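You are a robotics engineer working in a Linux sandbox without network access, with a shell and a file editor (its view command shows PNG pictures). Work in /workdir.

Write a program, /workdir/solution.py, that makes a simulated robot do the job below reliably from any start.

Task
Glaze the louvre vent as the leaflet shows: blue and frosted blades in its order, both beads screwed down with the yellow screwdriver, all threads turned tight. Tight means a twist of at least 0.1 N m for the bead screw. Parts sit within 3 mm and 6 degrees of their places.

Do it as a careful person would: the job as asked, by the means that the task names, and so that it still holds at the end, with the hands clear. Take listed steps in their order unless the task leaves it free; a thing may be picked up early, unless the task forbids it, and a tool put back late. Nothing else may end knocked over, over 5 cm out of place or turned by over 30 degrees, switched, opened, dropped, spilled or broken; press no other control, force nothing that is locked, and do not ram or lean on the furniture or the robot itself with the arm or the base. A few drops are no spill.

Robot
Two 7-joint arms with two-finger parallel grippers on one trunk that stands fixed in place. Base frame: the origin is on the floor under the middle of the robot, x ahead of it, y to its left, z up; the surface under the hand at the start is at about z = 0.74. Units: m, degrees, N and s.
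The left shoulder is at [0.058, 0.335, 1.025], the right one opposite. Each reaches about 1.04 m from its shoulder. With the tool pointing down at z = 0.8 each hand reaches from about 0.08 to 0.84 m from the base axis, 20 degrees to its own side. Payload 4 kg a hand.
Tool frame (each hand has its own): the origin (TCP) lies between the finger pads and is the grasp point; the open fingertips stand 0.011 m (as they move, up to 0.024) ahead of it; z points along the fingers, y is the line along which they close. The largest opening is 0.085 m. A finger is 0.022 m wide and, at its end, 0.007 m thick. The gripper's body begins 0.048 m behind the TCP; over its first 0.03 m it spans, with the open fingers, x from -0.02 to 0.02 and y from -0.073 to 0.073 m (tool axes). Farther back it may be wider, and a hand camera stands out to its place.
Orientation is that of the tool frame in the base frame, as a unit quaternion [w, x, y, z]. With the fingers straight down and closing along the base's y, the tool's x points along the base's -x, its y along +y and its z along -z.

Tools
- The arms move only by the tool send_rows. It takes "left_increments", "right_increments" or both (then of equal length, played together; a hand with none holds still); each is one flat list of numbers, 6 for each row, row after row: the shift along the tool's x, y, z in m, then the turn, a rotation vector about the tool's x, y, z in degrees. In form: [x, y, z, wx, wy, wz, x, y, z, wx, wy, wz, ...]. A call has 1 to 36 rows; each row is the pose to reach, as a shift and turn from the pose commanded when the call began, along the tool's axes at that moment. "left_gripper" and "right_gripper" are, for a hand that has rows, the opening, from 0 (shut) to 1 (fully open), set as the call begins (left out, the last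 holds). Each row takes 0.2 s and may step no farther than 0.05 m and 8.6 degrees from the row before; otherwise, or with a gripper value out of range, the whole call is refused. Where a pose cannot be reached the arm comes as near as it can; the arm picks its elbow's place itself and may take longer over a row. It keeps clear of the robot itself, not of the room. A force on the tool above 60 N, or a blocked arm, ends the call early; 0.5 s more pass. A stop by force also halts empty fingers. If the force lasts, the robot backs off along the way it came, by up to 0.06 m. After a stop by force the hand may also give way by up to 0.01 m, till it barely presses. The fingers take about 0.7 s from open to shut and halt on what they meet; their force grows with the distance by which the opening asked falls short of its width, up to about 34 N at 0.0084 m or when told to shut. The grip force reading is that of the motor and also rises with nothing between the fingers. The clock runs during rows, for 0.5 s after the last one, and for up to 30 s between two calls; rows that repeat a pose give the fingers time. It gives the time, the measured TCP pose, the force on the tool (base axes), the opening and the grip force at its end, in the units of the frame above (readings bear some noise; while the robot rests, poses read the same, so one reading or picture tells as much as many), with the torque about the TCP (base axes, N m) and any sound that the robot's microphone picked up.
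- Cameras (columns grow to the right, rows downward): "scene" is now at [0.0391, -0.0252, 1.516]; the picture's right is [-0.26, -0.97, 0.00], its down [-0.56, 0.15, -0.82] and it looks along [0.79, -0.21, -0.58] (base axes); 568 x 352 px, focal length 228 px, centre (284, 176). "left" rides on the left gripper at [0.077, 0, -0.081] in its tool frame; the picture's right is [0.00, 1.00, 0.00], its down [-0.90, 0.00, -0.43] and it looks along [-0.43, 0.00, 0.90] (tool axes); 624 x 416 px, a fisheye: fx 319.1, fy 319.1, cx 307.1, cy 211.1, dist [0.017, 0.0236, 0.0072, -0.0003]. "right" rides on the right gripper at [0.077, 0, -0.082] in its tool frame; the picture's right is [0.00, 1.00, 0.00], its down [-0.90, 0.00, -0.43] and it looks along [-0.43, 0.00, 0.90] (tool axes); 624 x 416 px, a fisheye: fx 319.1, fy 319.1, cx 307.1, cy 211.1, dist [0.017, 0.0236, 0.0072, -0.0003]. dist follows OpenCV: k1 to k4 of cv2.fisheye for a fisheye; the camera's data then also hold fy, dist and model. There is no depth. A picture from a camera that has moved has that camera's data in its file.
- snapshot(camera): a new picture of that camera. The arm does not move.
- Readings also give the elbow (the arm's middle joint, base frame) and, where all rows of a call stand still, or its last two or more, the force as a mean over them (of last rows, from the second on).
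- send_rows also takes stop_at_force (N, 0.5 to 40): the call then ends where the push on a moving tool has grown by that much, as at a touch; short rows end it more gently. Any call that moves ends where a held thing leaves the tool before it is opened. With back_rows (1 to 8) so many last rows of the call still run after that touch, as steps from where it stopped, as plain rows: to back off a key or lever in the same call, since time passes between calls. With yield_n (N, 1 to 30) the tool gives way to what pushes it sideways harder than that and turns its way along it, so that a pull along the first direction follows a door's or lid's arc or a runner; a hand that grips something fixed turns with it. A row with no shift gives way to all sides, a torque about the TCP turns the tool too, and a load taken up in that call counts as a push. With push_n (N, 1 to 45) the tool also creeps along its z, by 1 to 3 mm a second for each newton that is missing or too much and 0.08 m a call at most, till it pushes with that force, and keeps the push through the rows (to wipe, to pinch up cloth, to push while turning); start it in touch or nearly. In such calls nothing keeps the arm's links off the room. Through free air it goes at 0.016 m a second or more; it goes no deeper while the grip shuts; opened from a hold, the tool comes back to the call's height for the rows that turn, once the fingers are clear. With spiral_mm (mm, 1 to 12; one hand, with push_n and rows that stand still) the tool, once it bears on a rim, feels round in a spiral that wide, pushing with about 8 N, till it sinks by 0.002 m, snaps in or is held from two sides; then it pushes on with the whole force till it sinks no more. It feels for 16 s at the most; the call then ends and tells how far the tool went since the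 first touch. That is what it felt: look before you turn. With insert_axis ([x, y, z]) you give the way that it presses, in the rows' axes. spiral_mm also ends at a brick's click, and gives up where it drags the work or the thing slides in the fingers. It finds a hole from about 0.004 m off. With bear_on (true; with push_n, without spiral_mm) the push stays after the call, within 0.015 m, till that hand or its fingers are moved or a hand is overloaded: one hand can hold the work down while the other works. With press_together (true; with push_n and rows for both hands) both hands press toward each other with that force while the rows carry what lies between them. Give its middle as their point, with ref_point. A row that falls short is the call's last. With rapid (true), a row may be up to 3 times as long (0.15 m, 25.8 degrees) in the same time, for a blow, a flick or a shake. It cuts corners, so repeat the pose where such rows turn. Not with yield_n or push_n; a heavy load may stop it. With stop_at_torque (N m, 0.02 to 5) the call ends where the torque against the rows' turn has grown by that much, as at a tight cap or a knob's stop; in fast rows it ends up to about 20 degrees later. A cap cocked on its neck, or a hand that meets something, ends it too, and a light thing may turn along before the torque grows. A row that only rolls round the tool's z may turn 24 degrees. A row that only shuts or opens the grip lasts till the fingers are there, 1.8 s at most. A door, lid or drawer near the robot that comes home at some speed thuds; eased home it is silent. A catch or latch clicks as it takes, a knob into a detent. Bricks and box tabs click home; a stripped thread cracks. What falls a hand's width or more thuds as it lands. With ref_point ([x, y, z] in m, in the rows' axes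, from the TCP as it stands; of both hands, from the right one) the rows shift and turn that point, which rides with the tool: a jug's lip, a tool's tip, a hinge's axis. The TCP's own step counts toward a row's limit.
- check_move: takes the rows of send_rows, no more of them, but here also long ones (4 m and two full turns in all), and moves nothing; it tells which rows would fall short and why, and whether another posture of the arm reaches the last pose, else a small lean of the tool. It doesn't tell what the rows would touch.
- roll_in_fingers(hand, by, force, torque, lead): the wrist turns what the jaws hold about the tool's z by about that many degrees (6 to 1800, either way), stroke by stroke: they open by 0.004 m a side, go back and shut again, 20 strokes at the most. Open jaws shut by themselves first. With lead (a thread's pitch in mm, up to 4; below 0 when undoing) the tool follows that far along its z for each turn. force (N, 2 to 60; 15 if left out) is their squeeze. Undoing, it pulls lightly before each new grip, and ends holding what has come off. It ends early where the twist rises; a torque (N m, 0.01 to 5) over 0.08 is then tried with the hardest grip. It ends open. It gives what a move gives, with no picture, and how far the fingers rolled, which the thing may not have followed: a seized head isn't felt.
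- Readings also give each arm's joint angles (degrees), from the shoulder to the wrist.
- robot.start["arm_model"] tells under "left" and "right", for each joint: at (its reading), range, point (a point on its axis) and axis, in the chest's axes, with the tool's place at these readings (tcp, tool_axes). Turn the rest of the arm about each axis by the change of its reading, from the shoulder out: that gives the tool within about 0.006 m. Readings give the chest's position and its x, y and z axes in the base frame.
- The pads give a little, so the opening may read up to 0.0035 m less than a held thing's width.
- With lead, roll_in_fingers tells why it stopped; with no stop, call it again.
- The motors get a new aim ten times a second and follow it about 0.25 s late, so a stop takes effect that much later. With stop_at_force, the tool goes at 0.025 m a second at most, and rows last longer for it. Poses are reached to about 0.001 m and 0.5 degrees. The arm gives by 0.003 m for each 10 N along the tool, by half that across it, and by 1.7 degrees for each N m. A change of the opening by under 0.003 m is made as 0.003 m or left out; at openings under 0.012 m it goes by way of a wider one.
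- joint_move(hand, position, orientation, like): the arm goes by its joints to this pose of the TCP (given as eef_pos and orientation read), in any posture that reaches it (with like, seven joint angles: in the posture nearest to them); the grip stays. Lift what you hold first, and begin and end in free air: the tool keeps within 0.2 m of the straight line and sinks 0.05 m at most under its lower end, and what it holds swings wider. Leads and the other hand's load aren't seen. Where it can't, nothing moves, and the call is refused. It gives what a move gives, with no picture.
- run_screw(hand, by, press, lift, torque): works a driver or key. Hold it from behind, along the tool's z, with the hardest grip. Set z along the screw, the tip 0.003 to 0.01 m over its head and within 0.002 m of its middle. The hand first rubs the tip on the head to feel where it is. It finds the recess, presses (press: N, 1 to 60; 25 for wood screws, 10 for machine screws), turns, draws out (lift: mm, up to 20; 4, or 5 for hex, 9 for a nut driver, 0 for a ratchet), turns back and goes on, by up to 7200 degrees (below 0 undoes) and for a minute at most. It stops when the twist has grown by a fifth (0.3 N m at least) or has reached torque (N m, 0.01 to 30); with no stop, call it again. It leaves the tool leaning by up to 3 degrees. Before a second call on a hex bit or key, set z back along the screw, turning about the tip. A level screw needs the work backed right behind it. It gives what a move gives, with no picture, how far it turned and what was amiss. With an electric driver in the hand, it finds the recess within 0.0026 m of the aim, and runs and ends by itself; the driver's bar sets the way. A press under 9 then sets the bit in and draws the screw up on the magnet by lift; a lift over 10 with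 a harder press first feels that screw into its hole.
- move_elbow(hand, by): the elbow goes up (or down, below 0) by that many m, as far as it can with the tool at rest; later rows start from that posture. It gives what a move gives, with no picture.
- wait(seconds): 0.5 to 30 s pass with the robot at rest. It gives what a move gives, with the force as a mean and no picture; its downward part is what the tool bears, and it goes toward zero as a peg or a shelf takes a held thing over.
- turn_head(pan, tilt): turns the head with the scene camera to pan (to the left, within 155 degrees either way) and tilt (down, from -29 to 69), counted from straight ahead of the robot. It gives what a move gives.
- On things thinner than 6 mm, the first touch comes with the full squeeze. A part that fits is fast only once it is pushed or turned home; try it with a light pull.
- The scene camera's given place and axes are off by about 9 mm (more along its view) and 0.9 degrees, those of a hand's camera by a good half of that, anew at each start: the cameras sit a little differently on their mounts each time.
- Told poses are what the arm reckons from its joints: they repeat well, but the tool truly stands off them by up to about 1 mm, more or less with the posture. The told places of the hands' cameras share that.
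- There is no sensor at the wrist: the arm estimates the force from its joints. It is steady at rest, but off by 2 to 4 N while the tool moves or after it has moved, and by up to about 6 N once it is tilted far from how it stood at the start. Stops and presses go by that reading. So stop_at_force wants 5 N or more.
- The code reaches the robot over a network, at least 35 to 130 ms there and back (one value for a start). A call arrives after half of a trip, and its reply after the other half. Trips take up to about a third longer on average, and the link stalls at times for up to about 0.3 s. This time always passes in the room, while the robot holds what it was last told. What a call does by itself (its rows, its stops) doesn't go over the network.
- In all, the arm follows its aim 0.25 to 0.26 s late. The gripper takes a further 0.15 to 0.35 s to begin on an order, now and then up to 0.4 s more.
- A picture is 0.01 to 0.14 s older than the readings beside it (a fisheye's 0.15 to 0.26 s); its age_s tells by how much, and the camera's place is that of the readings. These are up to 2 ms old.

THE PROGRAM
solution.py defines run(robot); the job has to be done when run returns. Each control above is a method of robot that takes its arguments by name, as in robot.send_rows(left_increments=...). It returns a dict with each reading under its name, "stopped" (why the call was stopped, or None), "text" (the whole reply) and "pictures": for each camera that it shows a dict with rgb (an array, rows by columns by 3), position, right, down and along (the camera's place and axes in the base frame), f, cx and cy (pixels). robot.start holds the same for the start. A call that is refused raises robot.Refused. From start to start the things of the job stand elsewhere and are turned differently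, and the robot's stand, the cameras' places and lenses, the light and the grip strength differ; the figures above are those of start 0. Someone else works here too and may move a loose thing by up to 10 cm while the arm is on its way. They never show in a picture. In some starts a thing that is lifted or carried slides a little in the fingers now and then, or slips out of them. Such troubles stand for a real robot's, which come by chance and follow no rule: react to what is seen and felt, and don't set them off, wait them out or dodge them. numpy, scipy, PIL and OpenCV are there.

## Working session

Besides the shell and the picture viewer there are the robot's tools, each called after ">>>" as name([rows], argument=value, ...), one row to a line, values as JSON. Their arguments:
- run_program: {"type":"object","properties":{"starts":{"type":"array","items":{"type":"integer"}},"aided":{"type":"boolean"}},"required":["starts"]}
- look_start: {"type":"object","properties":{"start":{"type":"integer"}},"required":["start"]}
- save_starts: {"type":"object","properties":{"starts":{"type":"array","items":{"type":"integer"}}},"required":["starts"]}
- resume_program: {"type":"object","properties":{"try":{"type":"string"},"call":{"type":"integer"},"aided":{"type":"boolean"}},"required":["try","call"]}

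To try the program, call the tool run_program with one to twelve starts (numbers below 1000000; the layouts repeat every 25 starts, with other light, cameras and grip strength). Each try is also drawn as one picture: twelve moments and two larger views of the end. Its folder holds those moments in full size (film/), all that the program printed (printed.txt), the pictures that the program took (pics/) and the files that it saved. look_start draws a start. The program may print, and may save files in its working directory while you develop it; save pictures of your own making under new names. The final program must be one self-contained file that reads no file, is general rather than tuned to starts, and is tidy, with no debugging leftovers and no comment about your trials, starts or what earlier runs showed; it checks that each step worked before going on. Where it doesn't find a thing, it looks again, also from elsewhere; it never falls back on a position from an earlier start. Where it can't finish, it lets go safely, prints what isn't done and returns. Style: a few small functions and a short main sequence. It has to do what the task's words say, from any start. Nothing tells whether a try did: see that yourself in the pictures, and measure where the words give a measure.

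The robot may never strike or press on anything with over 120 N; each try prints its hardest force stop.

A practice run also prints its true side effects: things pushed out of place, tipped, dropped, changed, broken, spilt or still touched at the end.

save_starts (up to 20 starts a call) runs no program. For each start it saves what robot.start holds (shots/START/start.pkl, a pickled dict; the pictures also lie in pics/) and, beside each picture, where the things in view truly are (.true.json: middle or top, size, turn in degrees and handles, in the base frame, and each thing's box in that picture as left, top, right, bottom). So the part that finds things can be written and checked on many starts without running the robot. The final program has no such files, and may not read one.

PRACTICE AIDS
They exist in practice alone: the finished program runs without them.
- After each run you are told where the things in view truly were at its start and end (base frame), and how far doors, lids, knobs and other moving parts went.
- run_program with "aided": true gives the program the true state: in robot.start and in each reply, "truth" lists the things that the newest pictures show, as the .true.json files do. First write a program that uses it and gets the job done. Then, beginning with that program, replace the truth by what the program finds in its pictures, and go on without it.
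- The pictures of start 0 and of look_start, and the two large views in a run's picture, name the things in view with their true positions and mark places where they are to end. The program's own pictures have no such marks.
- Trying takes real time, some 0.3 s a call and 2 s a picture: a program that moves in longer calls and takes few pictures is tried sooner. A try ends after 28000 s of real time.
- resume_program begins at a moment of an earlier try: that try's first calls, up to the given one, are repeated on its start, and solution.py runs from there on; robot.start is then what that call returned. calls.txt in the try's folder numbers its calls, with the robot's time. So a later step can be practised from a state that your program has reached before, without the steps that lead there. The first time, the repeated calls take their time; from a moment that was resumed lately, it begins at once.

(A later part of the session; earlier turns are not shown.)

>>> run_program(starts=[18,13,4,9,11,1,22,7])

```text
start 18: the program ran to its end; ended at 948 s after 610 calls; force stops 0; side effects: none; picture: runs/022_start18/film.png
truly, at the start (base frame, m): blue blade middle [0.745, 0.246, 0.79], turned -90.0 degrees; frosted blade middle [0.745, 0.21, 0.79], turned -90.0 degrees; frosted blade middle [0.745, 0.318, 0.79], turned -90.0 degrees; blue blade middle [0.745, 0.282, 0.79], turned -90.0 degrees; frosted blade middle [0.745, 0.39, 0.79], turned -90.0 degrees; blue blade middle [0.745, 0.354, 0.79], turned -90.0 degrees; glazing bead middle [0.745, -0.215, 0.768], turned 0.0 degrees; glazing bead middle [0.745, -0.275, 0.768], turned 0.0 degrees; bead screw middle [0.585, -0.38, 0.764], turned 52.0 degrees; bead screw middle [0.668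, -0.413, 0.764], turned -101.0 degrees
truly, at the end (base frame, m): blue blade middle [0.771, 0.099, 0.789], turned 90.0 degrees; frosted blade middle [0.771, 0.059, 0.789], turned 90.0 degrees; frosted blade middle [0.771, 0.019, 0.789], turned 90.0 degrees; blue blade middle [0.771, -0.021, 0.789], turned 90.0 degrees; frosted blade middle [0.771, -0.061, 0.789], turned 90.0 degrees; blue blade middle [0.771, -0.101, 0.789], turned 90.0 degrees; glazing bead middle [0.853, -0.001, 0.824], turned 90.0 degrees; glazing bead middle [0.689, -0.001, 0.824], turned 90.0 degrees; bead screw middle [0.689, 0.0, 0.824], turned 101.0 degrees; bead screw middle [0.853, -0.001, 0.824], turned -141.0 degrees; cross screwdriver middle [0.796, -0.362, 0.77], turned 2.0 degrees; louvre frame middle [0.771, 0.0, 0.79], turned -90.0 degrees; louvre job board middle [0.745, 0.0, 0.755], turned -90.0 degrees

start 13: the program ran to its end; ended at 1402 s after 935 calls; force stops 0; side effects: louvre driver is still touched; picture: runs/022_start13/film.png
truly, at the start (base frame, m): blue blade middle [0.695, 0.246, 0.79], turned -90.0 degrees; frosted blade middle [0.695, 0.21, 0.79], turned -90.0 degrees; frosted blade middle [0.695, 0.318, 0.79], turned -90.0 degrees; blue blade middle [0.695, 0.282, 0.79], turned -90.0 degrees; frosted blade middle [0.695, 0.39, 0.79], turned -90.0 degrees; blue blade middle [0.695, 0.354, 0.79], turned -90.0 degrees; glazing bead middle [0.695, -0.215, 0.768], turned 0.0 degrees; glazing bead middle [0.695, -0.275, 0.768], turned 0.0 degrees; bead screw middle [0.679, -0.41, 0.764], turned 162.0 degrees; bead screw middle [0.519, -0.387, 0.744], turned 127.0 degrees; louvre frame middle [0.72, 0.0, 0.79], turned -90.0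 degrees; louvre job board middle [0.695, 0.0, 0.755], turned -90.0 degrees
truly, at the end (base frame, m): blue blade middle [0.721, 0.1, 0.789], turned 90.0 degrees; frosted blade middle [0.721, 0.06, 0.789], turned 90.0 degrees; frosted blade middle [0.72, 0.02, 0.789], turned 90.0 degrees; blue blade middle [0.719, -0.02, 0.789], turned 90.0 degrees; frosted blade middle [0.719, -0.06, 0.789], turned 90.0 degrees; blue blade middle [0.72, -0.1, 0.789], turned 90.0 degrees; glazing bead middle [0.802, 0.0, 0.824], turned 90.0 degrees; glazing bead middle [0.638, 0.0, 0.824], turned 90.0 degrees; bead screw middle [0.802, 0.0, 0.824], turned 80.0 degrees; bead screw middle [0.638, 0.0, 0.828], turned -10.0 degrees; cross screwdriver middle [0.584, -0.346, 1.073], turned -130.0 degrees; louvre frame middle [0.72, 0.0, 0.79], turned -90.0 degrees; louvre job board middle [0.695, 0.0, 0.755], turned -90.0 degrees
tightening the far screw: the screw does not come tight
tightening the far screw: stopped in row 15 (right hand): the held thing left the tool; the comm
tightening the far screw: stopped in row 6 (right hand): the held thing left the tool; the comma
tightening the far screw: the screw does not come tight
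tightening the far screw: the right hand cannot reach its place
tightening the far screw: the right hand cannot reach its place
EXC Trouble('tightening the far screw')

start 4: the program ran to its end; ended at 439 s after 272 calls; force stops 0; side effects: none; picture: runs/022_start4/film.png
truly, at the start (base frame, m): blue blade middle [0.695, 0.096, 0.79], turned -90.0 degrees; frosted blade middle [0.695, 0.06, 0.79], turned -90.0 degrees; frosted blade middle [0.695, 0.168, 0.79], turned -90.0 degrees; blue blade middle [0.695, 0.132, 0.79], turned -90.0 degrees; frosted blade middle [0.695, 0.24, 0.79], turned -90.0 degrees; blue blade middle [0.695, 0.204, 0.79], turned -90.0 degrees; glazing bead middle [0.695, -0.365, 0.768], turned 0.0 degrees; glazing bead middle [0.695, -0.425, 0.768], turned 0.0 degrees; bead screw middle [0.66, -0.549, 0.764], turned 44.0 degrees; bead screw middle [0.61, -0.508, 0.764], turned 106.0 degrees; louvre frame middle [0.72, -0.15, 0.79], turned -90.0 degrees; louvre job board middle [0.695, -0.15, 0.755], turned -90.0 degrees
truly, at the end (base frame, m): blue blade middle [0.721, -0.05, 0.789], turned 90.0 degrees; frosted blade middle [0.719, -0.09, 0.789], turned 90.0 degrees; frosted blade middle [0.72, -0.13, 0.789], turned 90.0 degrees; blue blade middle [0.72, -0.17, 0.789], turned 90.0 degrees; frosted blade middle [0.719, -0.21, 0.789], turned 90.0 degrees; blue blade middle [0.72, -0.25, 0.789], turned 90.0 degrees; glazing bead middle [0.802, -0.15, 0.824], turned 90.0 degrees; glazing bead middle [0.646, -0.15, 0.824], turned 86.0 degrees; bead screw middle [0.66, -0.549, 0.764], turned 44.0 degrees; bead screw middle [0.61, -0.508, 0.764], turned 106.0 degrees; cross screwdriver middle [0.74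, -0.51, 0.77], turned 0.0 degrees; louvre frame middle [0.72, -0.15, 0.79], turned -90.0 degrees; louvre job board middle [0.695, -0.15, 0.755], turned -90.0 degrees
near bead: a bead does not lie on its pins
near bead: no bead is in sight
near bead: no bead is in sight
near bead: no bead is in sight
near bead: no bead is in sight
near bead: no bead is in sight
EXC Trouble('near bead')

start 9: the program ran to its end; ended at 1104 s after 680 calls; force stops 0; side effects: none; picture: runs/022_start9/film.png
truly, at the start (base frame, m): blue blade middle [0.745, 0.196, 0.79], turned -90.0 degrees; frosted blade middle [0.745, 0.16, 0.79], turned -90.0 degrees; frosted blade middle [0.745, 0.268, 0.79], turned -90.0 degrees; blue blade middle [0.745, 0.232, 0.79], turned -90.0 degrees; frosted blade middle [0.745, 0.34, 0.79], turned -90.0 degrees; blue blade middle [0.745, 0.304, 0.79], turned -90.0 degrees; glazing bead middle [0.745, -0.265, 0.768], turned 0.0 degrees; glazing bead middle [0.745, -0.325, 0.768], turned 0.0 degrees; bead screw middle [0.57, -0.235, 0.749], turned -28.0 degrees; bead screw middle [0.599, -0.407, 0.764], turned -178.0 degrees
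truly, at the end (base frame, m): blue blade middle [0.771, 0.049, 0.789], turned 90.0 degrees; frosted blade middle [0.77, 0.009, 0.789], turned 90.0 degrees; frosted blade middle [0.771, -0.031, 0.789], turned 90.0 degrees; blue blade middle [0.771, -0.071, 0.789], turned 90.0 degrees; frosted blade middle [0.771, -0.111, 0.789], turned 90.0 degrees; blue blade middle [0.77, -0.151, 0.789], turned 90.0 degrees; glazing bead middle [0.853, -0.051, 0.824], turned 90.0 degrees; glazing bead middle [0.688, -0.051, 0.824], turned 90.0 degrees; bead screw middle [0.853, -0.05, 0.824], turned -54.0 degrees; bead screw middle [0.689, -0.05, 0.824], turned 145.0 degrees; cross screwdriver middle [0.79, -0.41, 0.77], turned 0.0 degrees; louvre frame middle [0.771, -0.05, 0.79], turned -90.0 degrees; louvre job board middle [0.745, -0.051, 0.755], turned -90.0 degrees; louvre leaflet middle [1.077, -0.301, 0.873], turned -88.0 degrees
near bead: the bead is no longer where it was

start 11: the program ran to its end; ended at 943 s after 608 calls; force stops 0; side effects: none; picture: runs/022_start11/film.png
truly, at the start (base frame, m): blue blade middle [0.745, 0.296, 0.79], turned -90.0 degrees; frosted blade middle [0.745, 0.26, 0.79], turned -90.0 degrees; frosted blade middle [0.745, 0.368, 0.79], turned -90.0 degrees; blue blade middle [0.745, 0.332, 0.79], turned -90.0 degrees; frosted blade middle [0.745, 0.44, 0.79], turned -90.0 degrees; blue blade middle [0.745, 0.404, 0.79], turned -90.0 degrees; glazing bead middle [0.745, -0.165, 0.768], turned 0.0 degrees; glazing bead middle [0.745, -0.225, 0.768], turned 0.0 degrees; bead screw middle [0.634, -0.016, 0.764], turned 79.0 degrees; bead screw middle [0.589, -0.259, 0.764], turned -14.0 degrees
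truly, at the end (base frame, m): blue blade middle [0.77, 0.149, 0.789], turned 90.0 degrees; frosted blade middle [0.77, 0.109, 0.789], turned 90.0 degrees; frosted blade middle [0.771, 0.069, 0.789], turned 90.0 degrees; blue blade middle [0.771, 0.029, 0.789], turned 90.0 degrees; frosted blade middle [0.771, -0.011, 0.789], turned 90.0 degrees; blue blade middle [0.771, -0.051, 0.789], turned 90.0 degrees; glazing bead middle [0.853, 0.048, 0.824], turned 90.0 degrees; glazing bead middle [0.689, 0.049, 0.824], turned 90.0 degrees; bead screw middle [0.689, 0.049, 0.824], turned 16.0 degrees; bead screw middle [0.853, 0.049, 0.824], turned -75.0 degrees; cross screwdriver middle [0.794, -0.309, 0.77], turned -1.0 degrees; louvre frame middle [0.771, 0.049, 0.79], turned -90.0 degrees; louvre job board middle [0.745, 0.05, 0.755], turned -90.0 degrees

start 1: the program ran to its end; ended at 1187 s after 713 calls; force stops 0; side effects: none; picture: runs/022_start1/film.png
truly, at the start (base frame, m): blue blade middle [0.695, 0.296, 0.79], turned -90.0 degrees; frosted blade middle [0.695, 0.26, 0.79], turned -90.0 degrees; frosted blade middle [0.695, 0.368, 0.79], turned -90.0 degrees; blue blade middle [0.695, 0.332, 0.79], turned -90.0 degrees; frosted blade middle [0.695, 0.44, 0.79], turned -90.0 degrees; blue blade middle [0.695, 0.404, 0.79], turned -90.0 degrees; glazing bead middle [0.695, -0.165, 0.768], turned 0.0 degrees; glazing bead middle [0.695, -0.225, 0.768], turned 0.0 degrees; bead screw middle [0.517, -0.292, 0.744], turned -54.0 degrees; bead screw middle [0.564, -0.078, 0.764], turned 138.0 degrees; cross screwdriver middle [0.74, -0.31, 0.77], turned 0.0 degrees; louvre frame middle [0.72, 0.05, 0.79], turned -90.0 degrees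; louvre job board middle [0.695, 0.05, 0.755], turned -90.0 degrees
truly, at the end (base frame, m): blue blade middle [0.721, 0.149, 0.789], turned 90.0 degrees; frosted blade middle [0.721, 0.109, 0.789], turned 90.0 degrees; frosted blade middle [0.721, 0.069, 0.789], turned 90.0 degrees; blue blade middle [0.721, 0.029, 0.789], turned 90.0 degrees; frosted blade middle [0.721, -0.011, 0.789], turned 90.0 degrees; blue blade middle [0.721, -0.051, 0.789], turned 90.0 degrees; glazing bead middle [0.803, 0.049, 0.824], turned 90.0 degrees; glazing bead middle [0.639, 0.049, 0.824], turned 90.0 degrees; bead screw middle [0.639, 0.049, 0.824], turned 111.0 degrees; bead screw middle [0.803, 0.049, 0.824], turned 102.0 degrees; cross screwdriver middle [0.746, -0.309, 0.77], turned -1.0 degrees; louvre frame middle [0.721, 0.049, 0.79], turned -90.0 degrees; louvre job board middle [0.695, 0.05, 0.755], turned -90.0 degrees; louvre leaflet middle [1.036, -0.14, 0.873], turned -91.0 degrees
far bead: stopped in row 5 (right hand): the held thing left the tool; the comma
near bead: stopped in row 6 (right hand): the held thing left the tool; the comma
tightening the near screw: the screwdriver's tip cannot be made out

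start 22: the program ran to its end; ended at 1095 s after 715 calls; force stops 0; side effects: none; picture: runs/022_start22/film.png
truly, at the start (base frame, m): blue blade middle [0.695, 0.296, 0.79], turned -90.0 degrees; frosted blade middle [0.695, 0.26, 0.79], turned -90.0 degrees; frosted blade middle [0.695, 0.368, 0.79], turned -90.0 degrees; blue blade middle [0.695, 0.332, 0.79], turned -90.0 degrees; frosted blade middle [0.695, 0.44, 0.79], turned -90.0 degrees; blue blade middle [0.695, 0.404, 0.79], turned -90.0 degrees; glazing bead middle [0.695, -0.165, 0.768], turned 0.0 degrees; glazing bead middle [0.695, -0.225, 0.768], turned 0.0 degrees; bead screw middle [0.534, 0.019, 0.764], turned -156.0 degrees; bead screw middle [0.529, -0.382, 0.744], turned 168.0 degrees; louvre frame middle [0.72, 0.05, 0.79], turned -90.0 degrees; louvre job board middle [0.695, 0.05, 0.755], turned -90.0 degrees
truly, at the end (base frame, m): blue blade middle [0.72, 0.148, 0.789], turned 90.0 degrees; frosted blade middle [0.721, 0.108, 0.789], turned 90.0 degrees; frosted blade middle [0.719, 0.068, 0.789], turned 90.0 degrees; blue blade middle [0.719, 0.028, 0.789], turned 90.0 degrees; frosted blade middle [0.719, -0.012, 0.789], turned 90.0 degrees; blue blade middle [0.72, -0.052, 0.789], turned 90.0 degrees; glazing bead middle [0.802, 0.048, 0.824], turned 90.0 degrees; glazing bead middle [0.638, 0.049, 0.824], turned 90.0 degrees; bead screw middle [0.802, 0.048, 0.824], turned -168.0 degrees; bead screw middle [0.638, 0.049, 0.824], turned -41.0 degrees; cross screwdriver middle [0.745, -0.304, 0.77], turned 1.0 degrees; louvre frame middle [0.72, 0.049, 0.79], turned -90.0 degrees; louvre job board middle [0.695, 0.049, 0.755], turned -90.0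 degrees; louvre leaflet middle [1.026, -0.266, 0.873], turned -90.0 degrees
near bead: a bead does not go onto its pins
near bead: a bead does not go onto its pins

start 7: the program ran to its end; ended at 1068 s after 699 calls; force stops 0; side effects: none; picture: runs/022_start7/film.png
truly, at the start (base frame, m): blue blade middle [0.695, 0.196, 0.79], turned -90.0 degrees; frosted blade middle [0.695, 0.16, 0.79], turned -90.0 degrees; frosted blade middle [0.695, 0.268, 0.79], turned -90.0 degrees; blue blade middle [0.695, 0.232, 0.79], turned -90.0 degrees; frosted blade middle [0.695, 0.34, 0.79], turned -90.0 degrees; blue blade middle [0.695, 0.304, 0.79], turned -90.0 degrees; glazing bead middle [0.695, -0.265, 0.768], turned 0.0 degrees; glazing bead middle [0.695, -0.325, 0.768], turned 0.0 degrees; bead screw middle [0.641, -0.368, 0.764], turned 161.0 degrees; louvre frame middle [0.72, -0.05, 0.79], turned -90.0 degrees
truly, at the end (base frame, m): blue blade middle [0.721, 0.05, 0.789], turned 90.0 degrees; frosted blade middle [0.721, 0.01, 0.789], turned 90.0 degrees; frosted blade middle [0.721, -0.03, 0.789], turned 90.0 degrees; blue blade middle [0.72, -0.07, 0.789], turned 90.0 degrees; frosted blade middle [0.72, -0.11, 0.789], turned 90.0 degrees; blue blade middle [0.721, -0.15, 0.789], turned 90.0 degrees; glazing bead middle [0.802, -0.051, 0.824], turned 90.0 degrees; glazing bead middle [0.639, -0.051, 0.824], turned 90.0 degrees; bead screw middle [0.802, -0.05, 0.824], turned 127.0 degrees; bead screw middle [0.638, -0.05, 0.824], turned 160.0 degrees; cross screwdriver middle [0.745, -0.406, 0.77], turned 0.0 degrees; louvre frame middle [0.72, -0.05, 0.79], turned -90.0 degrees; louvre job board middle [0.695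, -0.05, 0.755], turned -90.0 degrees; louvre leaflet middle [1.035, -0.386, 0.873], turned -75.0 degrees
near bead: a bead does not go onto its pins
```

```bash
cd /workdir; ls runs | tail -12; wc -l src/*.py solution.py; cat b.sh
```

```text
021_start1
021_start11
021_start16
021_start4
022_start1
022_start11
022_start13
022_start18
022_start22
022_start4
022_start7
022_start9
   256 src/a_base.py
   252 src/b_see.py
   103 src/c_blades.py
    97 src/d_beads.py
    47 src/dev_wrap.py
   179 src/e_screws.py
   196 src/f_driver.py
    48 src/g_main.py
    21 src/t_main.py
    48 src/t_noblades.py
    13 src/t_survey.py
  1179 solution.py
  2439 total
#!/bin/bash
./build.sh "${1:-None}" a_base.py b_see.py c_blades.py d_beads.py e_screws.py f_driver.py ${2:-g_main.py}
```

```bash
cd /workdir; cat src/a_base.py src/b_see.py
```

```text
"""Glazes the louvre vent: six blades in the leaflet's order, two beads and two screws.

Poses are 4 x 4 matrices, in m and degrees. The job's own axes sit at the middle of the louvre
frame, on top of its stiles: x away from the robot, y to its left, z up.
"""
import itertools

import cv2
import numpy as np
from numpy.linalg import inv, norm
from scipy.optimize import least_squares
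from scipy.spatial.transform import Rotation

X, Y, Z = np.eye(3)
DOWN = np.diag([1.0, -1.0, -1.0, 1.0])  # fingers down, camera on the far side
OPEN = 0.085
FINGER_CORNER = np.array([-0.011, 0, 0.0245])  # from the TCP, with the jaws nearly shut
TABLE_HEIGHT = 0.74

# The kit, in the job's axes.
BOARD_TOP, TABLE_TOP = -0.064, -0.079
STILE = 0.082  # x of each stile's middle line, with its screw hole and pins
FAR, NEAR = 1, -1  # the sides of the frame
BEAD_TOP = 0.010
SCREW_LENGTH = 0.018


class Trouble(Exception):
    """A step that could not be done."""


# ---------------------------------------------------------------- poses

def shift(x=0.0, y=0.0, z=0.0):
    pose = np.eye(4)
    pose[:3, 3] = x, y, z
    return pose


def spin(rotvec):
    pose = np.eye(4)
    pose[:3, :3] = Rotation.from_rotvec(rotvec, degrees=True).as_matrix()
    return pose


def turn(axis, degrees):
    return spin(axis * degrees)


def place(pose):
    return pose[:3, 3]


def rotvec(pose):
    return Rotation.from_matrix(pose[:3, :3]).as_rotvec(degrees=True)


def bearing(way):
    return np.degrees(np.arctan2(way[1], way[0]))


def carry(pose, points):
    return np.asarray(points, float) @ pose[:3, :3].T + place(pose)


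def raised(pose, height):
    return shift(z=height) @ pose


def ground(x, y):
    """The height of what a loose thing would lie on there."""
    if abs(x) < 0.096 and abs(y) < 0.15:
        return BEAD_TOP
    return BOARD_TOP if abs(x + 0.025) < 0.165 and abs(y) < 0.42 else TABLE_TOP


def slanted(pitch):
    """Fingers down, then tipped forward by pitch."""
    return turn(Y, -pitch) @ DOWN


def gaze(distance, yaw=0.0, roll=0.0, lean=0.0, dip=8.0):
    """The tool pose from which its camera sees the origin, dip degrees above the picture's middle."""
    camera = turn(Z, yaw) @ turn(X, roll) @ slanted(lean) @ shift(z=-distance) @ turn(Y, -dip)
    return camera @ turn(Y, 25.5) @ shift(-0.077, 0, 0.082)


def between(start, goal, step, swing):
    """Evenly spaced poses after start, up to goal."""
    way, twist = place(goal) - place(start), rotvec(inv(start) @ goal)
    count = int(max(norm(way) / step, norm(twist) / swing)) + 1
    return [shift(*way * k / count) @ start @ spin(twist * k / count) for k in range(1, count + 1)]


# ---------------------------------------------------------------- arms

class Arm:
    """One arm with its camera. It counts poses from origin, which becomes the job's axes."""

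    def __init__(self, robot, side):
        self.robot, self.side = robot, side
        self.sign = 1 if side == "left" else -1
        self.origin = np.eye(4)
        self.mount = np.eye(4)  # the camera's true pose in the axes of its told one
        model = robot.start["arm_model"][side]
        joints = np.array(model["point"])
        self.shoulder = joints[1] + robot.start["chest position"]
        self.links = norm(np.diff([*joints[1::2], model["tcp"]], axis=0), axis=1)
        self.read(robot.start)
        self.aim, self.opening, self.source = self.pose, OPEN, None
        self.rest = shift(-0.08, 0.3 * self.sign, 0.16) @ slanted(18)

    def read(self, reply):
        get = lambda name: np.array(reply[f"{self.side}_{name}"])
        w, *xyz = get("orientation")
        self.pose = inv(self.origin) @ shift(*get("eef_pos")) @ spin(Rotation.from_quat([*xyz, w]).as_rotvec(True))
        self.gap, self.torque, self.joints = float(get("finger_gap")), get("torque"), get("joint angles")
        return reply

    def rebase(self, frame):
        self.origin, self.shoulder = self.origin @ frame, carry(inv(frame), self.shoulder)
        self.pose, self.aim = inv(frame) @ self.pose, inv(frame) @ self.aim

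    def send(self, poses, grip=None, **options):
        """Plays the poses on from the last aim. Returns why the call was stopped, if it was."""
        if grip is not None:
            self.opening, options[f"{self.side}_gripper"] = grip, grip / OPEN
        for first in range(0, len(poses), 36):
            steps = [inv(self.aim) @ pose for pose in poses[first:first + 36]]
            options[f"{self.side}_increments"] = [float(v) for s in steps for v in (*place(s), *rotvec(s))]
            stopped = self.read(self.robot.send_rows(**options))["stopped"]
            self.aim = self.pose if stopped else self.aim @ steps[-1]
            if stopped:
                return stopped

    def glide(self, *goals, step=0.045, grip=None, rest=0, **options):
        poses = [self.aim]
        for goal in goals:
            poses += between(poses[-1], goal, step, 8.4)
        return self.send(poses[1:] + poses[-1:] * rest, grip, **options)

    def go(self, *goals, **options):
        """Moves through free air, and makes sure of arriving."""
        for _ in range(3):
            self.aim = self.pose
            stopped = self.glide(*goals, **options)
            if stopped:
                raise Trouble(stopped)
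            miss, goals = inv(self.pose) @ goals[-1], goals[-1:]
            if norm(place(miss)) < 0.005 and norm(rotvec(miss)) < 2.5:
                return
            note("MISS", self.side, place(miss), rotvec(miss), self.joints)
        raise Trouble(f"the {self.side} hand cannot reach its place")

    def grip(self, width):
        self.send([self.aim], width)

    @property
    def holding(self):
        return self.opening == 0 and self.gap > 0.002

    def expect(self, thing, width, slack=0.0025):
        """Makes sure that the shut jaws hold something of that width."""
        if abs(self.gap - width) > slack:
            note("GAP", self.gap)
            raise Trouble(f"the {self.side} hand does not hold the {thing}")

    def take(self, thing, width):
        self.source = self.aim
        self.grip(0)
        self.expect(thing, width)

    def lift(self, height):
        self.go(raised(self.pose, height), step=0.025)

    def look(self):
        picture = self.robot.snapshot(camera=self.side)["pictures"][self.side]
        return View(picture, self.origin, self.mount)

    def look_from(self, *goals, **options):
        self.go(*goals, rest=1, **options)
        return self.look()

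    def reach(self, pose):
        """From the shoulder to the wrist, with the tool at pose."""
        return carry(pose, [0, 0, -self.links[2]]) - self.shoulder

    def posture(self, pose, swivel):
        """Joint angles for a pose, with the elbow swung outward from the top by swivel."""
        upper, fore, _ = self.links
        wrist = self.origin[:3, :3] @ self.reach(pose)
        along = wrist / norm(wrist)
        up = Z - along * along[2]
        up = carry(turn(along, -self.sign * swivel), up / norm(up))
        ahead = (upper ** 2 - fore ** 2 + wrist @ wrist) / (2 * norm(wrist))
        elbow = ahead * along + np.sqrt(max(upper ** 2 - ahead ** 2, 1e-4)) * up
        first, second = elbow / norm(elbow), (wrist - elbow) / norm(wrist - elbow)
        hinge = np.cross(first, second) / norm(np.cross(first, second))
        axes = [np.column_stack([np.cross(hinge, link), hinge, link]) for link in (first, second)]
        euler = lambda matrix: Rotation.from_matrix(matrix).as_euler("ZYZ", degrees=True)
        angles = np.r_[euler(axes[0]), np.degrees(np.arccos(first @ second)),
                       euler(axes[1].T @ (self.origin @ pose)[:3, :3] * [-1, -1, 1])]
        if abs(angles[4]) > 100:
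            angles[4:] = angles[4] + 180, -angles[5], angles[6] + 180
        return (angles * [-self.sign, 1, self.sign, 1, self.sign, 1, self.sign] + 180) % 360 - 180

    def settle(self, pose):
        """Takes up a plain posture, whatever twist the arm was in. Both elbows lean right, away from the
        wall, unless the last joint would then be near its stop."""
        postures = [self.posture(pose, -self.sign * swivel) for swivel in (30, 15, 45, 0, 60, -15, -30)]
        like = min(postures, key=lambda angles: max(abs(angles[6]), 160))
        goal = self.origin @ pose
        x, y, z, w = Rotation.from_matrix(goal[:3, :3]).as_quat().tolist()
        try:
            self.read(self.robot.joint_move(hand=self.side, position=place(goal).tolist(), orientation=[w, x, y, z],
                                            like=like.tolist()))
        except self.robot.Refused:
            self.roll_joint(like[6])
            self.go(pose)
        self.aim = self.pose

    def roll_joint(self, angle):
        """Rolls the tool till the last joint stands at that angle."""
        roll = self.sign * (angle - self.joints[6])
        self.go(self.pose @ turn(Z, roll / 2), self.pose @ turn(Z, roll))

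    def lift_elbow(self):
        self.read(self.robot.move_elbow(hand=self.side, by=0.3))
        self.aim = self.pose

    def standoff(self, pose):
        """High over pose and within easy reach, where the hand is free to swing round."""
        out = self.reach(pose) * [1, 1, 0]
        return shift(*Z * (0.25 - pose[2, 3]) - out * max(0, 1 - 0.5 / norm(out))) @ pose

    def rise(self):
        self.aim = self.pose
        self.glide(raised(self.pose, max(0.03, 0.11 - self.pose[2, 3])), self.standoff(self.pose), step=0.03)

    def park(self):
        self.go(self.rest)
        self.settle(self.rest)

    def withdraw(self):
        """Rises clear of the work from any pose, puts back what it holds and goes to its rest."""
        self.rise()
        if self.holding and self.source is not None:
            self.settle(self.standoff(self.rest))
            self.settle(self.standoff(self.source))
            self.glide(raised(self.source, 0.11), raised(self.source, 0.02))
            self.glide(raised(self.source, -0.006), step=0.004, stop_at_force=6)
            self.grip(self.gap + 0.016)
            self.rise()
        self.settle(self.rest)


# ---------------------------------------------------------------- seeing

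class View:
    """One fisheye picture. Colours are logarithms, so that differences do not depend on the light."""

    def __init__(self, picture, origin, mount):
        axes = Rotation.from_matrix(np.transpose([picture["right"], picture["down"], picture["along"]]))
        self.told = inv(origin) @ shift(*picture["position"]) @ spin(axes.as_rotvec(True))
        self.pose = self.told @ mount
        self.focus = np.array([picture["f"], picture["fy"]])
        self.centre = np.array([picture["cx"], picture["cy"]])
        self.lens = [*picture["dist"][::-1], 1.0]
        self.image = np.log(cv2.GaussianBlur(picture["rgb"].astype(np.float32), (0, 0), 0.6) + 10)

    def project(self, points):
        local = carry(inv(self.pose), points)
        radius = np.hypot(local[..., :1], local[..., 1:2]) + 1e-12
        angle = np.arctan2(radius, local[..., 2:])
        return self.centre + self.focus * local[..., :2] / radius * angle * np.polyval(self.lens, angle ** 2)

    def colour(self, points):
        """The colours at a two-dimensional array of points; NaN outside the picture."""
        pixels = self.project(points).astype(np.float32)
        return cv2.remap(self.image, pixels, None, cv2.INTER_LINEAR, borderValue=(np.nan,) * 3)

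    def flatten(self, pose, xs, ys):
        """The picture laid on the x-y plane of pose."""
        x, y = np.meshgrid(xs, ys)
        return self.colour(carry(pose, np.stack([x, y, 0 * x], axis=-1)))


def redness(colour):
    return colour[..., 0] - colour[..., 1]


def blueness(colour):
    return colour[..., 2] - colour[..., 0]


def yellowness(colour):
    return 2 * colour[..., 1] - colour[..., 0] - colour[..., 2]


def line(start, end, outward, room, pitch=0.005):
    """Outline samples (point, outward normal, room to either side) along a straight edge."""
    count = int(norm(np.subtract(end, start)) / pitch) + 1
    return [[*np.add(start, np.subtract(end, start) * (k + 0.5) / count), *outward, room] for k in range(count)]


def hole(x, y, z=0.0, radius=0.0025):
    angles = np.linspace(0, 2 * np.pi, 12, endpoint=False)
    return [[x + radius * c, y + radius * s, z, -c, -s, 0, radius] for c, s in zip(np.cos(angles), np.sin(angles))]


def rectangle(x, y, length, width, z=0.0):
    """The outline of a rectangle about (x, y); its short sides are sampled more densely."""
    (x0, x1), (y0, y1) = (x - length / 2, x + length / 2), (y - width / 2, y + width / 2)
    room = min(length, width) / 2
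    along, across = np.clip([length / 14, width / 14], 0.0008, 0.005)
    return (line((x0, y0, z), (x0, y1, z), -X, room, across) + line((x1, y0, z), (x1, y1, z), X, room, across)
            + line((x0, y0, z), (x1, y0, z), -Y, room, along) + line((x0, y1, z), (x1, y1, z), Y, room, along))


def any_edge(inside, outside):
    return np.tanh(norm(inside - outside, axis=-1) / 0.5)


def red_edge(inside, outside):
    return 0.5 * any_edge(inside, outside) + np.tanh((redness(inside) - redness(outside)) / 0.25)


def glass_edge(inside, outside):
    return np.tanh((blueness(inside) - blueness(outside)) / 0.5)


def edge_of(colour):
    """The contrast across the edge of a thing of that colour."""
    return lambda inside, outside: (0.5 * any_edge(inside, outside)
                                    + any_edge(outside, colour) - any_edge(inside, colour))


def fit(view, pose, outline, spans, contrast=any_edge, coarse=0.002, fine=0.00015):
    """Slides an outline along x, y and z and turns it about z, by up to spans, till the picture shows
    the most contrast across it. Returns the pose and that contrast."""
    outline, spans = np.array(outline), np.array(spans, float)
    points, normals, room = outline[:, :3], outline[:, 3:6], outline[:, 6:]
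    pixel = norm(carry(pose, points.mean(axis=0)) - place(view.pose)) / view.focus[0]
    scale = np.array([1, 1, 2, np.degrees(1 / norm(points, axis=1).max())])
    step = coarse
    while True:
        counts = np.ceil(spans / scale / step)
        *shifts, turns = [np.linspace(-s, s, 2 * int(n) + 1) for s, n in zip(spans, counts)]
        offsets = np.array(list(itertools.product(*shifts))) @ pose[:3, :3].T
        width = np.minimum(max(step, 1.2 * pixel), room)
        sides = points - normals * width, points + normals * width
        scores = np.array([np.nan_to_num(contrast(*[view.colour(carry(pose @ turn(Z, t), side) + offsets[:, None])
                                                    for side in sides])).mean(axis=1) for t in turns])
        which, where = np.unravel_index(np.argmax(scores), scores.shape)
        pose = shift(*offsets[where]) @ pose @ turn(Z, turns[which])
        if step <= fine:
            return pose, scores.max()
        spans, step = np.minimum(spans, scale * step * 0.99), step / 3


def best(findings):
    return max(findings, key=lambda finding: finding[1])


def cylinder(radius, top, bottom):
    angles = np.linspace(0, 2 * np.pi, 20, endpoint=False)
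    return np.array([[radius * np.cos(a), radius * np.sin(a), z] for a in angles for z in (top, bottom)])


def brass(image, grain):
    """How much yellower than its surroundings each pixel is, from 0 to 1."""
    yellow = np.nan_to_num(yellowness(image))
    around = cv2.morphologyEx(cv2.GaussianBlur(yellow, (0, 0), 0.0007 / grain), cv2.MORPH_OPEN,
                              np.ones((int(0.008 / grain) * 2 + 1,) * 2))
    return np.clip((yellow - around - 0.05) / 0.4, 0, 1)


def glare(image, grain):
    """How near each pixel is to the brightest ones, from 0 to 1."""
    green = np.nan_to_num(image[..., 1])
    return np.clip((green - np.percentile(green, 99.5) + 0.22) / 0.14, 0, 1)


def locate(views, plane, parts, turns, reach, feature=brass, hidden=(), grain=0.00025, rim=0.002):
    """Slides the silhouette of some convex parts, turned in each of the given ways, over the x-y plane
    till the feature is strongest within it and weakest on a rim round it. Returns pose and contrast.
    Hidden parts count neither way."""
    half = int((max(norm(part, axis=1).max() for part in parts) * 1.2 + 2 * rim) / grain)
    slide = int(reach / grain)
    steps = np.arange(-half - slide, half + slide + 1) * grain
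    images = [np.float32(feature(view.flatten(plane, steps, steps), grain)) for view in views]
    disc = cv2.getStructuringElement(cv2.MORPH_ELLIPSE, (int(rim / grain) * 2 + 1,) * 2)

    def silhouette(view, pose, shapes):
        eye, mask = place(inv(plane) @ view.pose), np.zeros((2 * half + 1,) * 2, np.uint8)
        for points in (carry(pose, shape) for shape in shapes):
            flat = eye[:2] + (points[:, :2] - eye[:2]) * eye[2] / (eye[2] - points[:, 2:])
            cv2.fillConvexPoly(mask, cv2.convexHull(np.int32((flat / grain + half) * 8)), 1, shift=3)
        return mask

    def scores(view, image, pose):
        inside = silhouette(view, pose, parts)
        around = cv2.dilate(inside, disc) > inside | silhouette(view, pose, hidden)
        return cv2.matchTemplate(image, np.float32(inside / inside.sum() - around / around.sum()), cv2.TM_CCORR)

    maps = np.array([np.mean([scores(*seen, pose) for seen in zip(views, images)], axis=0) for pose in turns])
    which, row, column = np.unravel_index(np.argmax(maps), maps.shape)
    return plane @ shift((column - slide) * grain, (row - slide) * grain) @ turns[which], maps.max()


# ---------------------------------------------------------------- frame and leaflet

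def stile(side, top=0.0):
    return rectangle(side * STILE, 0, 0.028, 0.3, top) + 2 * hole(side * STILE, 0, top)


FRAME = stile(NEAR) + stile(FAR)


def frame_marks():
    """The frame's screw holes and stile ends, each with its outline about it."""
    for x in (-STILE, STILE):
        yield (x, 0, 0), hole(0, 0)
        for end in (-1, 1):
            sides = [line((s * 0.014, 0, 0), (s * 0.014, -end * 0.02, 0), s * X, 0.01, 0.002) for s in (-1, 1)]
            yield (x, end * 0.15, 0), sides[0] + sides[1] + line((-0.013, 0, 0), (0.013, 0, 0), end * Y, 0.01, 0.0015)


def find_frame(arm, middle, outline=FRAME):
    for y, lean in ((-0.15, 22), (0.0, 25), (-0.35, 15)):
        below = middle @ shift(y=y)
        view = arm.look_from(below @ gaze(0.38, lean=lean), grip=OPEN)
        frame, _ = fit(view, below, outline[::3], (0.2, 0.35, 0, 20), red_edge, coarse=0.011, fine=0.004)
        frame, score = fit(view, frame, outline, (0.008, 0.008, 0, 2), red_edge)
        note("frame", score, place(frame), bearing(frame[:, 0]))
        if score > 0.3:
            return frame
    raise Trouble("the frame is nowhere in sight")


def calibrate(arm):
    """Finds how the hand's camera sits on its mount, and the frame's pose, from several sides."""
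    sights = ((0.27, 0, 15, 15), (0.25, -20, 50, 12), (0.25, 55, 10, 25), (0.23, 45, -15, 30), (0.27, 5, 10, 48))
    views = [arm.look_from(gaze(distance, -arm.sign * yaw, -arm.sign * roll, lean), grip=OPEN)
             for distance, yaw, roll, lean in sights]
    unpack = lambda v: (shift(*v[:3] / 1000) @ spin(v[3:6]), shift(*v[6:8] / 1000) @ turn(Z, v[8]))
    doubt = np.array([6, 6, 6, 0.7, 0.7, 0.7, 20, 20, 2])

    def errors(values):
        mount, frame = unpack(values)
        for view in views:
            view.pose = view.told @ mount
        misses = [view.project(carry(frame, mark)) - pixel for view, mark, pixel in seen]
        return np.r_[np.ravel(misses) / 0.7, values / doubt]

    values = np.zeros(9)
    for span in (0.012, 0.003):
        seen = []
        for view in views:
            frame, _ = fit(view, unpack(values)[1], FRAME, (span, span, span, 1), red_edge)
            for mark, outline in frame_marks():
                spot, score = fit(view, frame @ shift(*mark), outline, (0.003, 0.003, 0, 0), coarse=0.001)
                if score > 0.3:
                    seen.append((view, mark, view.project(place(spot))))
        if len(seen) < 12:
            raise Trouble(f"the {arm.side} camera does not see the frame clearly")
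        values = least_squares(errors, values, loss="cauchy").x
        miss = np.median(np.abs(errors(values)[:-9]))
    if miss > 2:
        raise Trouble(f"the {arm.side} camera's views of the frame disagree")
    arm.mount, frame = unpack(values)
    arm.rebase(frame)
    note("calibrate", arm.side, len(seen), miss, values, place(arm.origin), bearing(arm.origin[:, 0]))


def panel_order(image):
    """Which blades are blue, left to right, in the leaflet's view from above; None if it is not there."""
    image = cv2.blur(np.nan_to_num(image), (3, 3))
    ink = image - cv2.morphologyEx(image, cv2.MORPH_CLOSE, np.ones((131, 131)))
    dark = ink[..., 1] < -0.55
    blue, brown = dark & (blueness(ink) > 0.3), dark & (redness(ink) > 0.12)
    mask = cv2.morphologyEx(np.uint8(blue | brown), cv2.MORPH_CLOSE, np.ones((11, 3)))
    for contour in cv2.findContours(mask, cv2.RETR_LIST, cv2.CHAIN_APPROX_SIMPLE)[0]:
        hull = cv2.convexHull(contour)[:, 0]
        corners = np.float32([hull[np.argmax(hull @ way)] for way in ((-1, -1), (1, -1), (1, 1), (-1, 1))])
        if not 3000 < cv2.contourArea(corners) < 50000:
            continue
        warp = cv2.getPerspectiveTransform(corners, np.float32([(0, 0), (100, 0), (100, 50), (0, 50)]))
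        panel = cv2.warpPerspective(np.float32(np.dstack([blue, brown])), warp, (100, 50))
        stripes = np.array([panel[14:36, x - 3:x + 4].mean(axis=(0, 1)) for x in (13, 28, 43, 57, 72, 87)])
        order = stripes[:, 0] > 0.5
        rails = min(panel[2:5, 10:90, 1].mean(), panel[45:48, 10:90, 1].mean())
        if rails > 0.7 and np.abs(stripes[:, 0] - order).max() < 0.25 and order.sum() == 3:
            return order.tolist()


def read_leaflet(arm):
    for y, yaw in ((-0.25, 0), (-0.15, -25), (-0.15, 20), (-0.3, -20), (0.0, 30)):
        sheet = shift(-0.03, y, 0) @ turn(Z, yaw) @ shift(0.36, 0, 0.02)
        view = arm.look_from(sheet @ gaze(0.40, lean=55, dip=10), grip=OPEN)
        upright = sheet @ turn(Y, 15) @ turn(Z, -90) @ turn(X, -90)
        order = panel_order(view.flatten(upright, np.arange(-0.45, 0.45, 0.001), np.arange(-0.2, 0.3, 0.001)))
        note("leaflet", order)
        if order:
            return order
    raise Trouble("the leaflet cannot be read")
```

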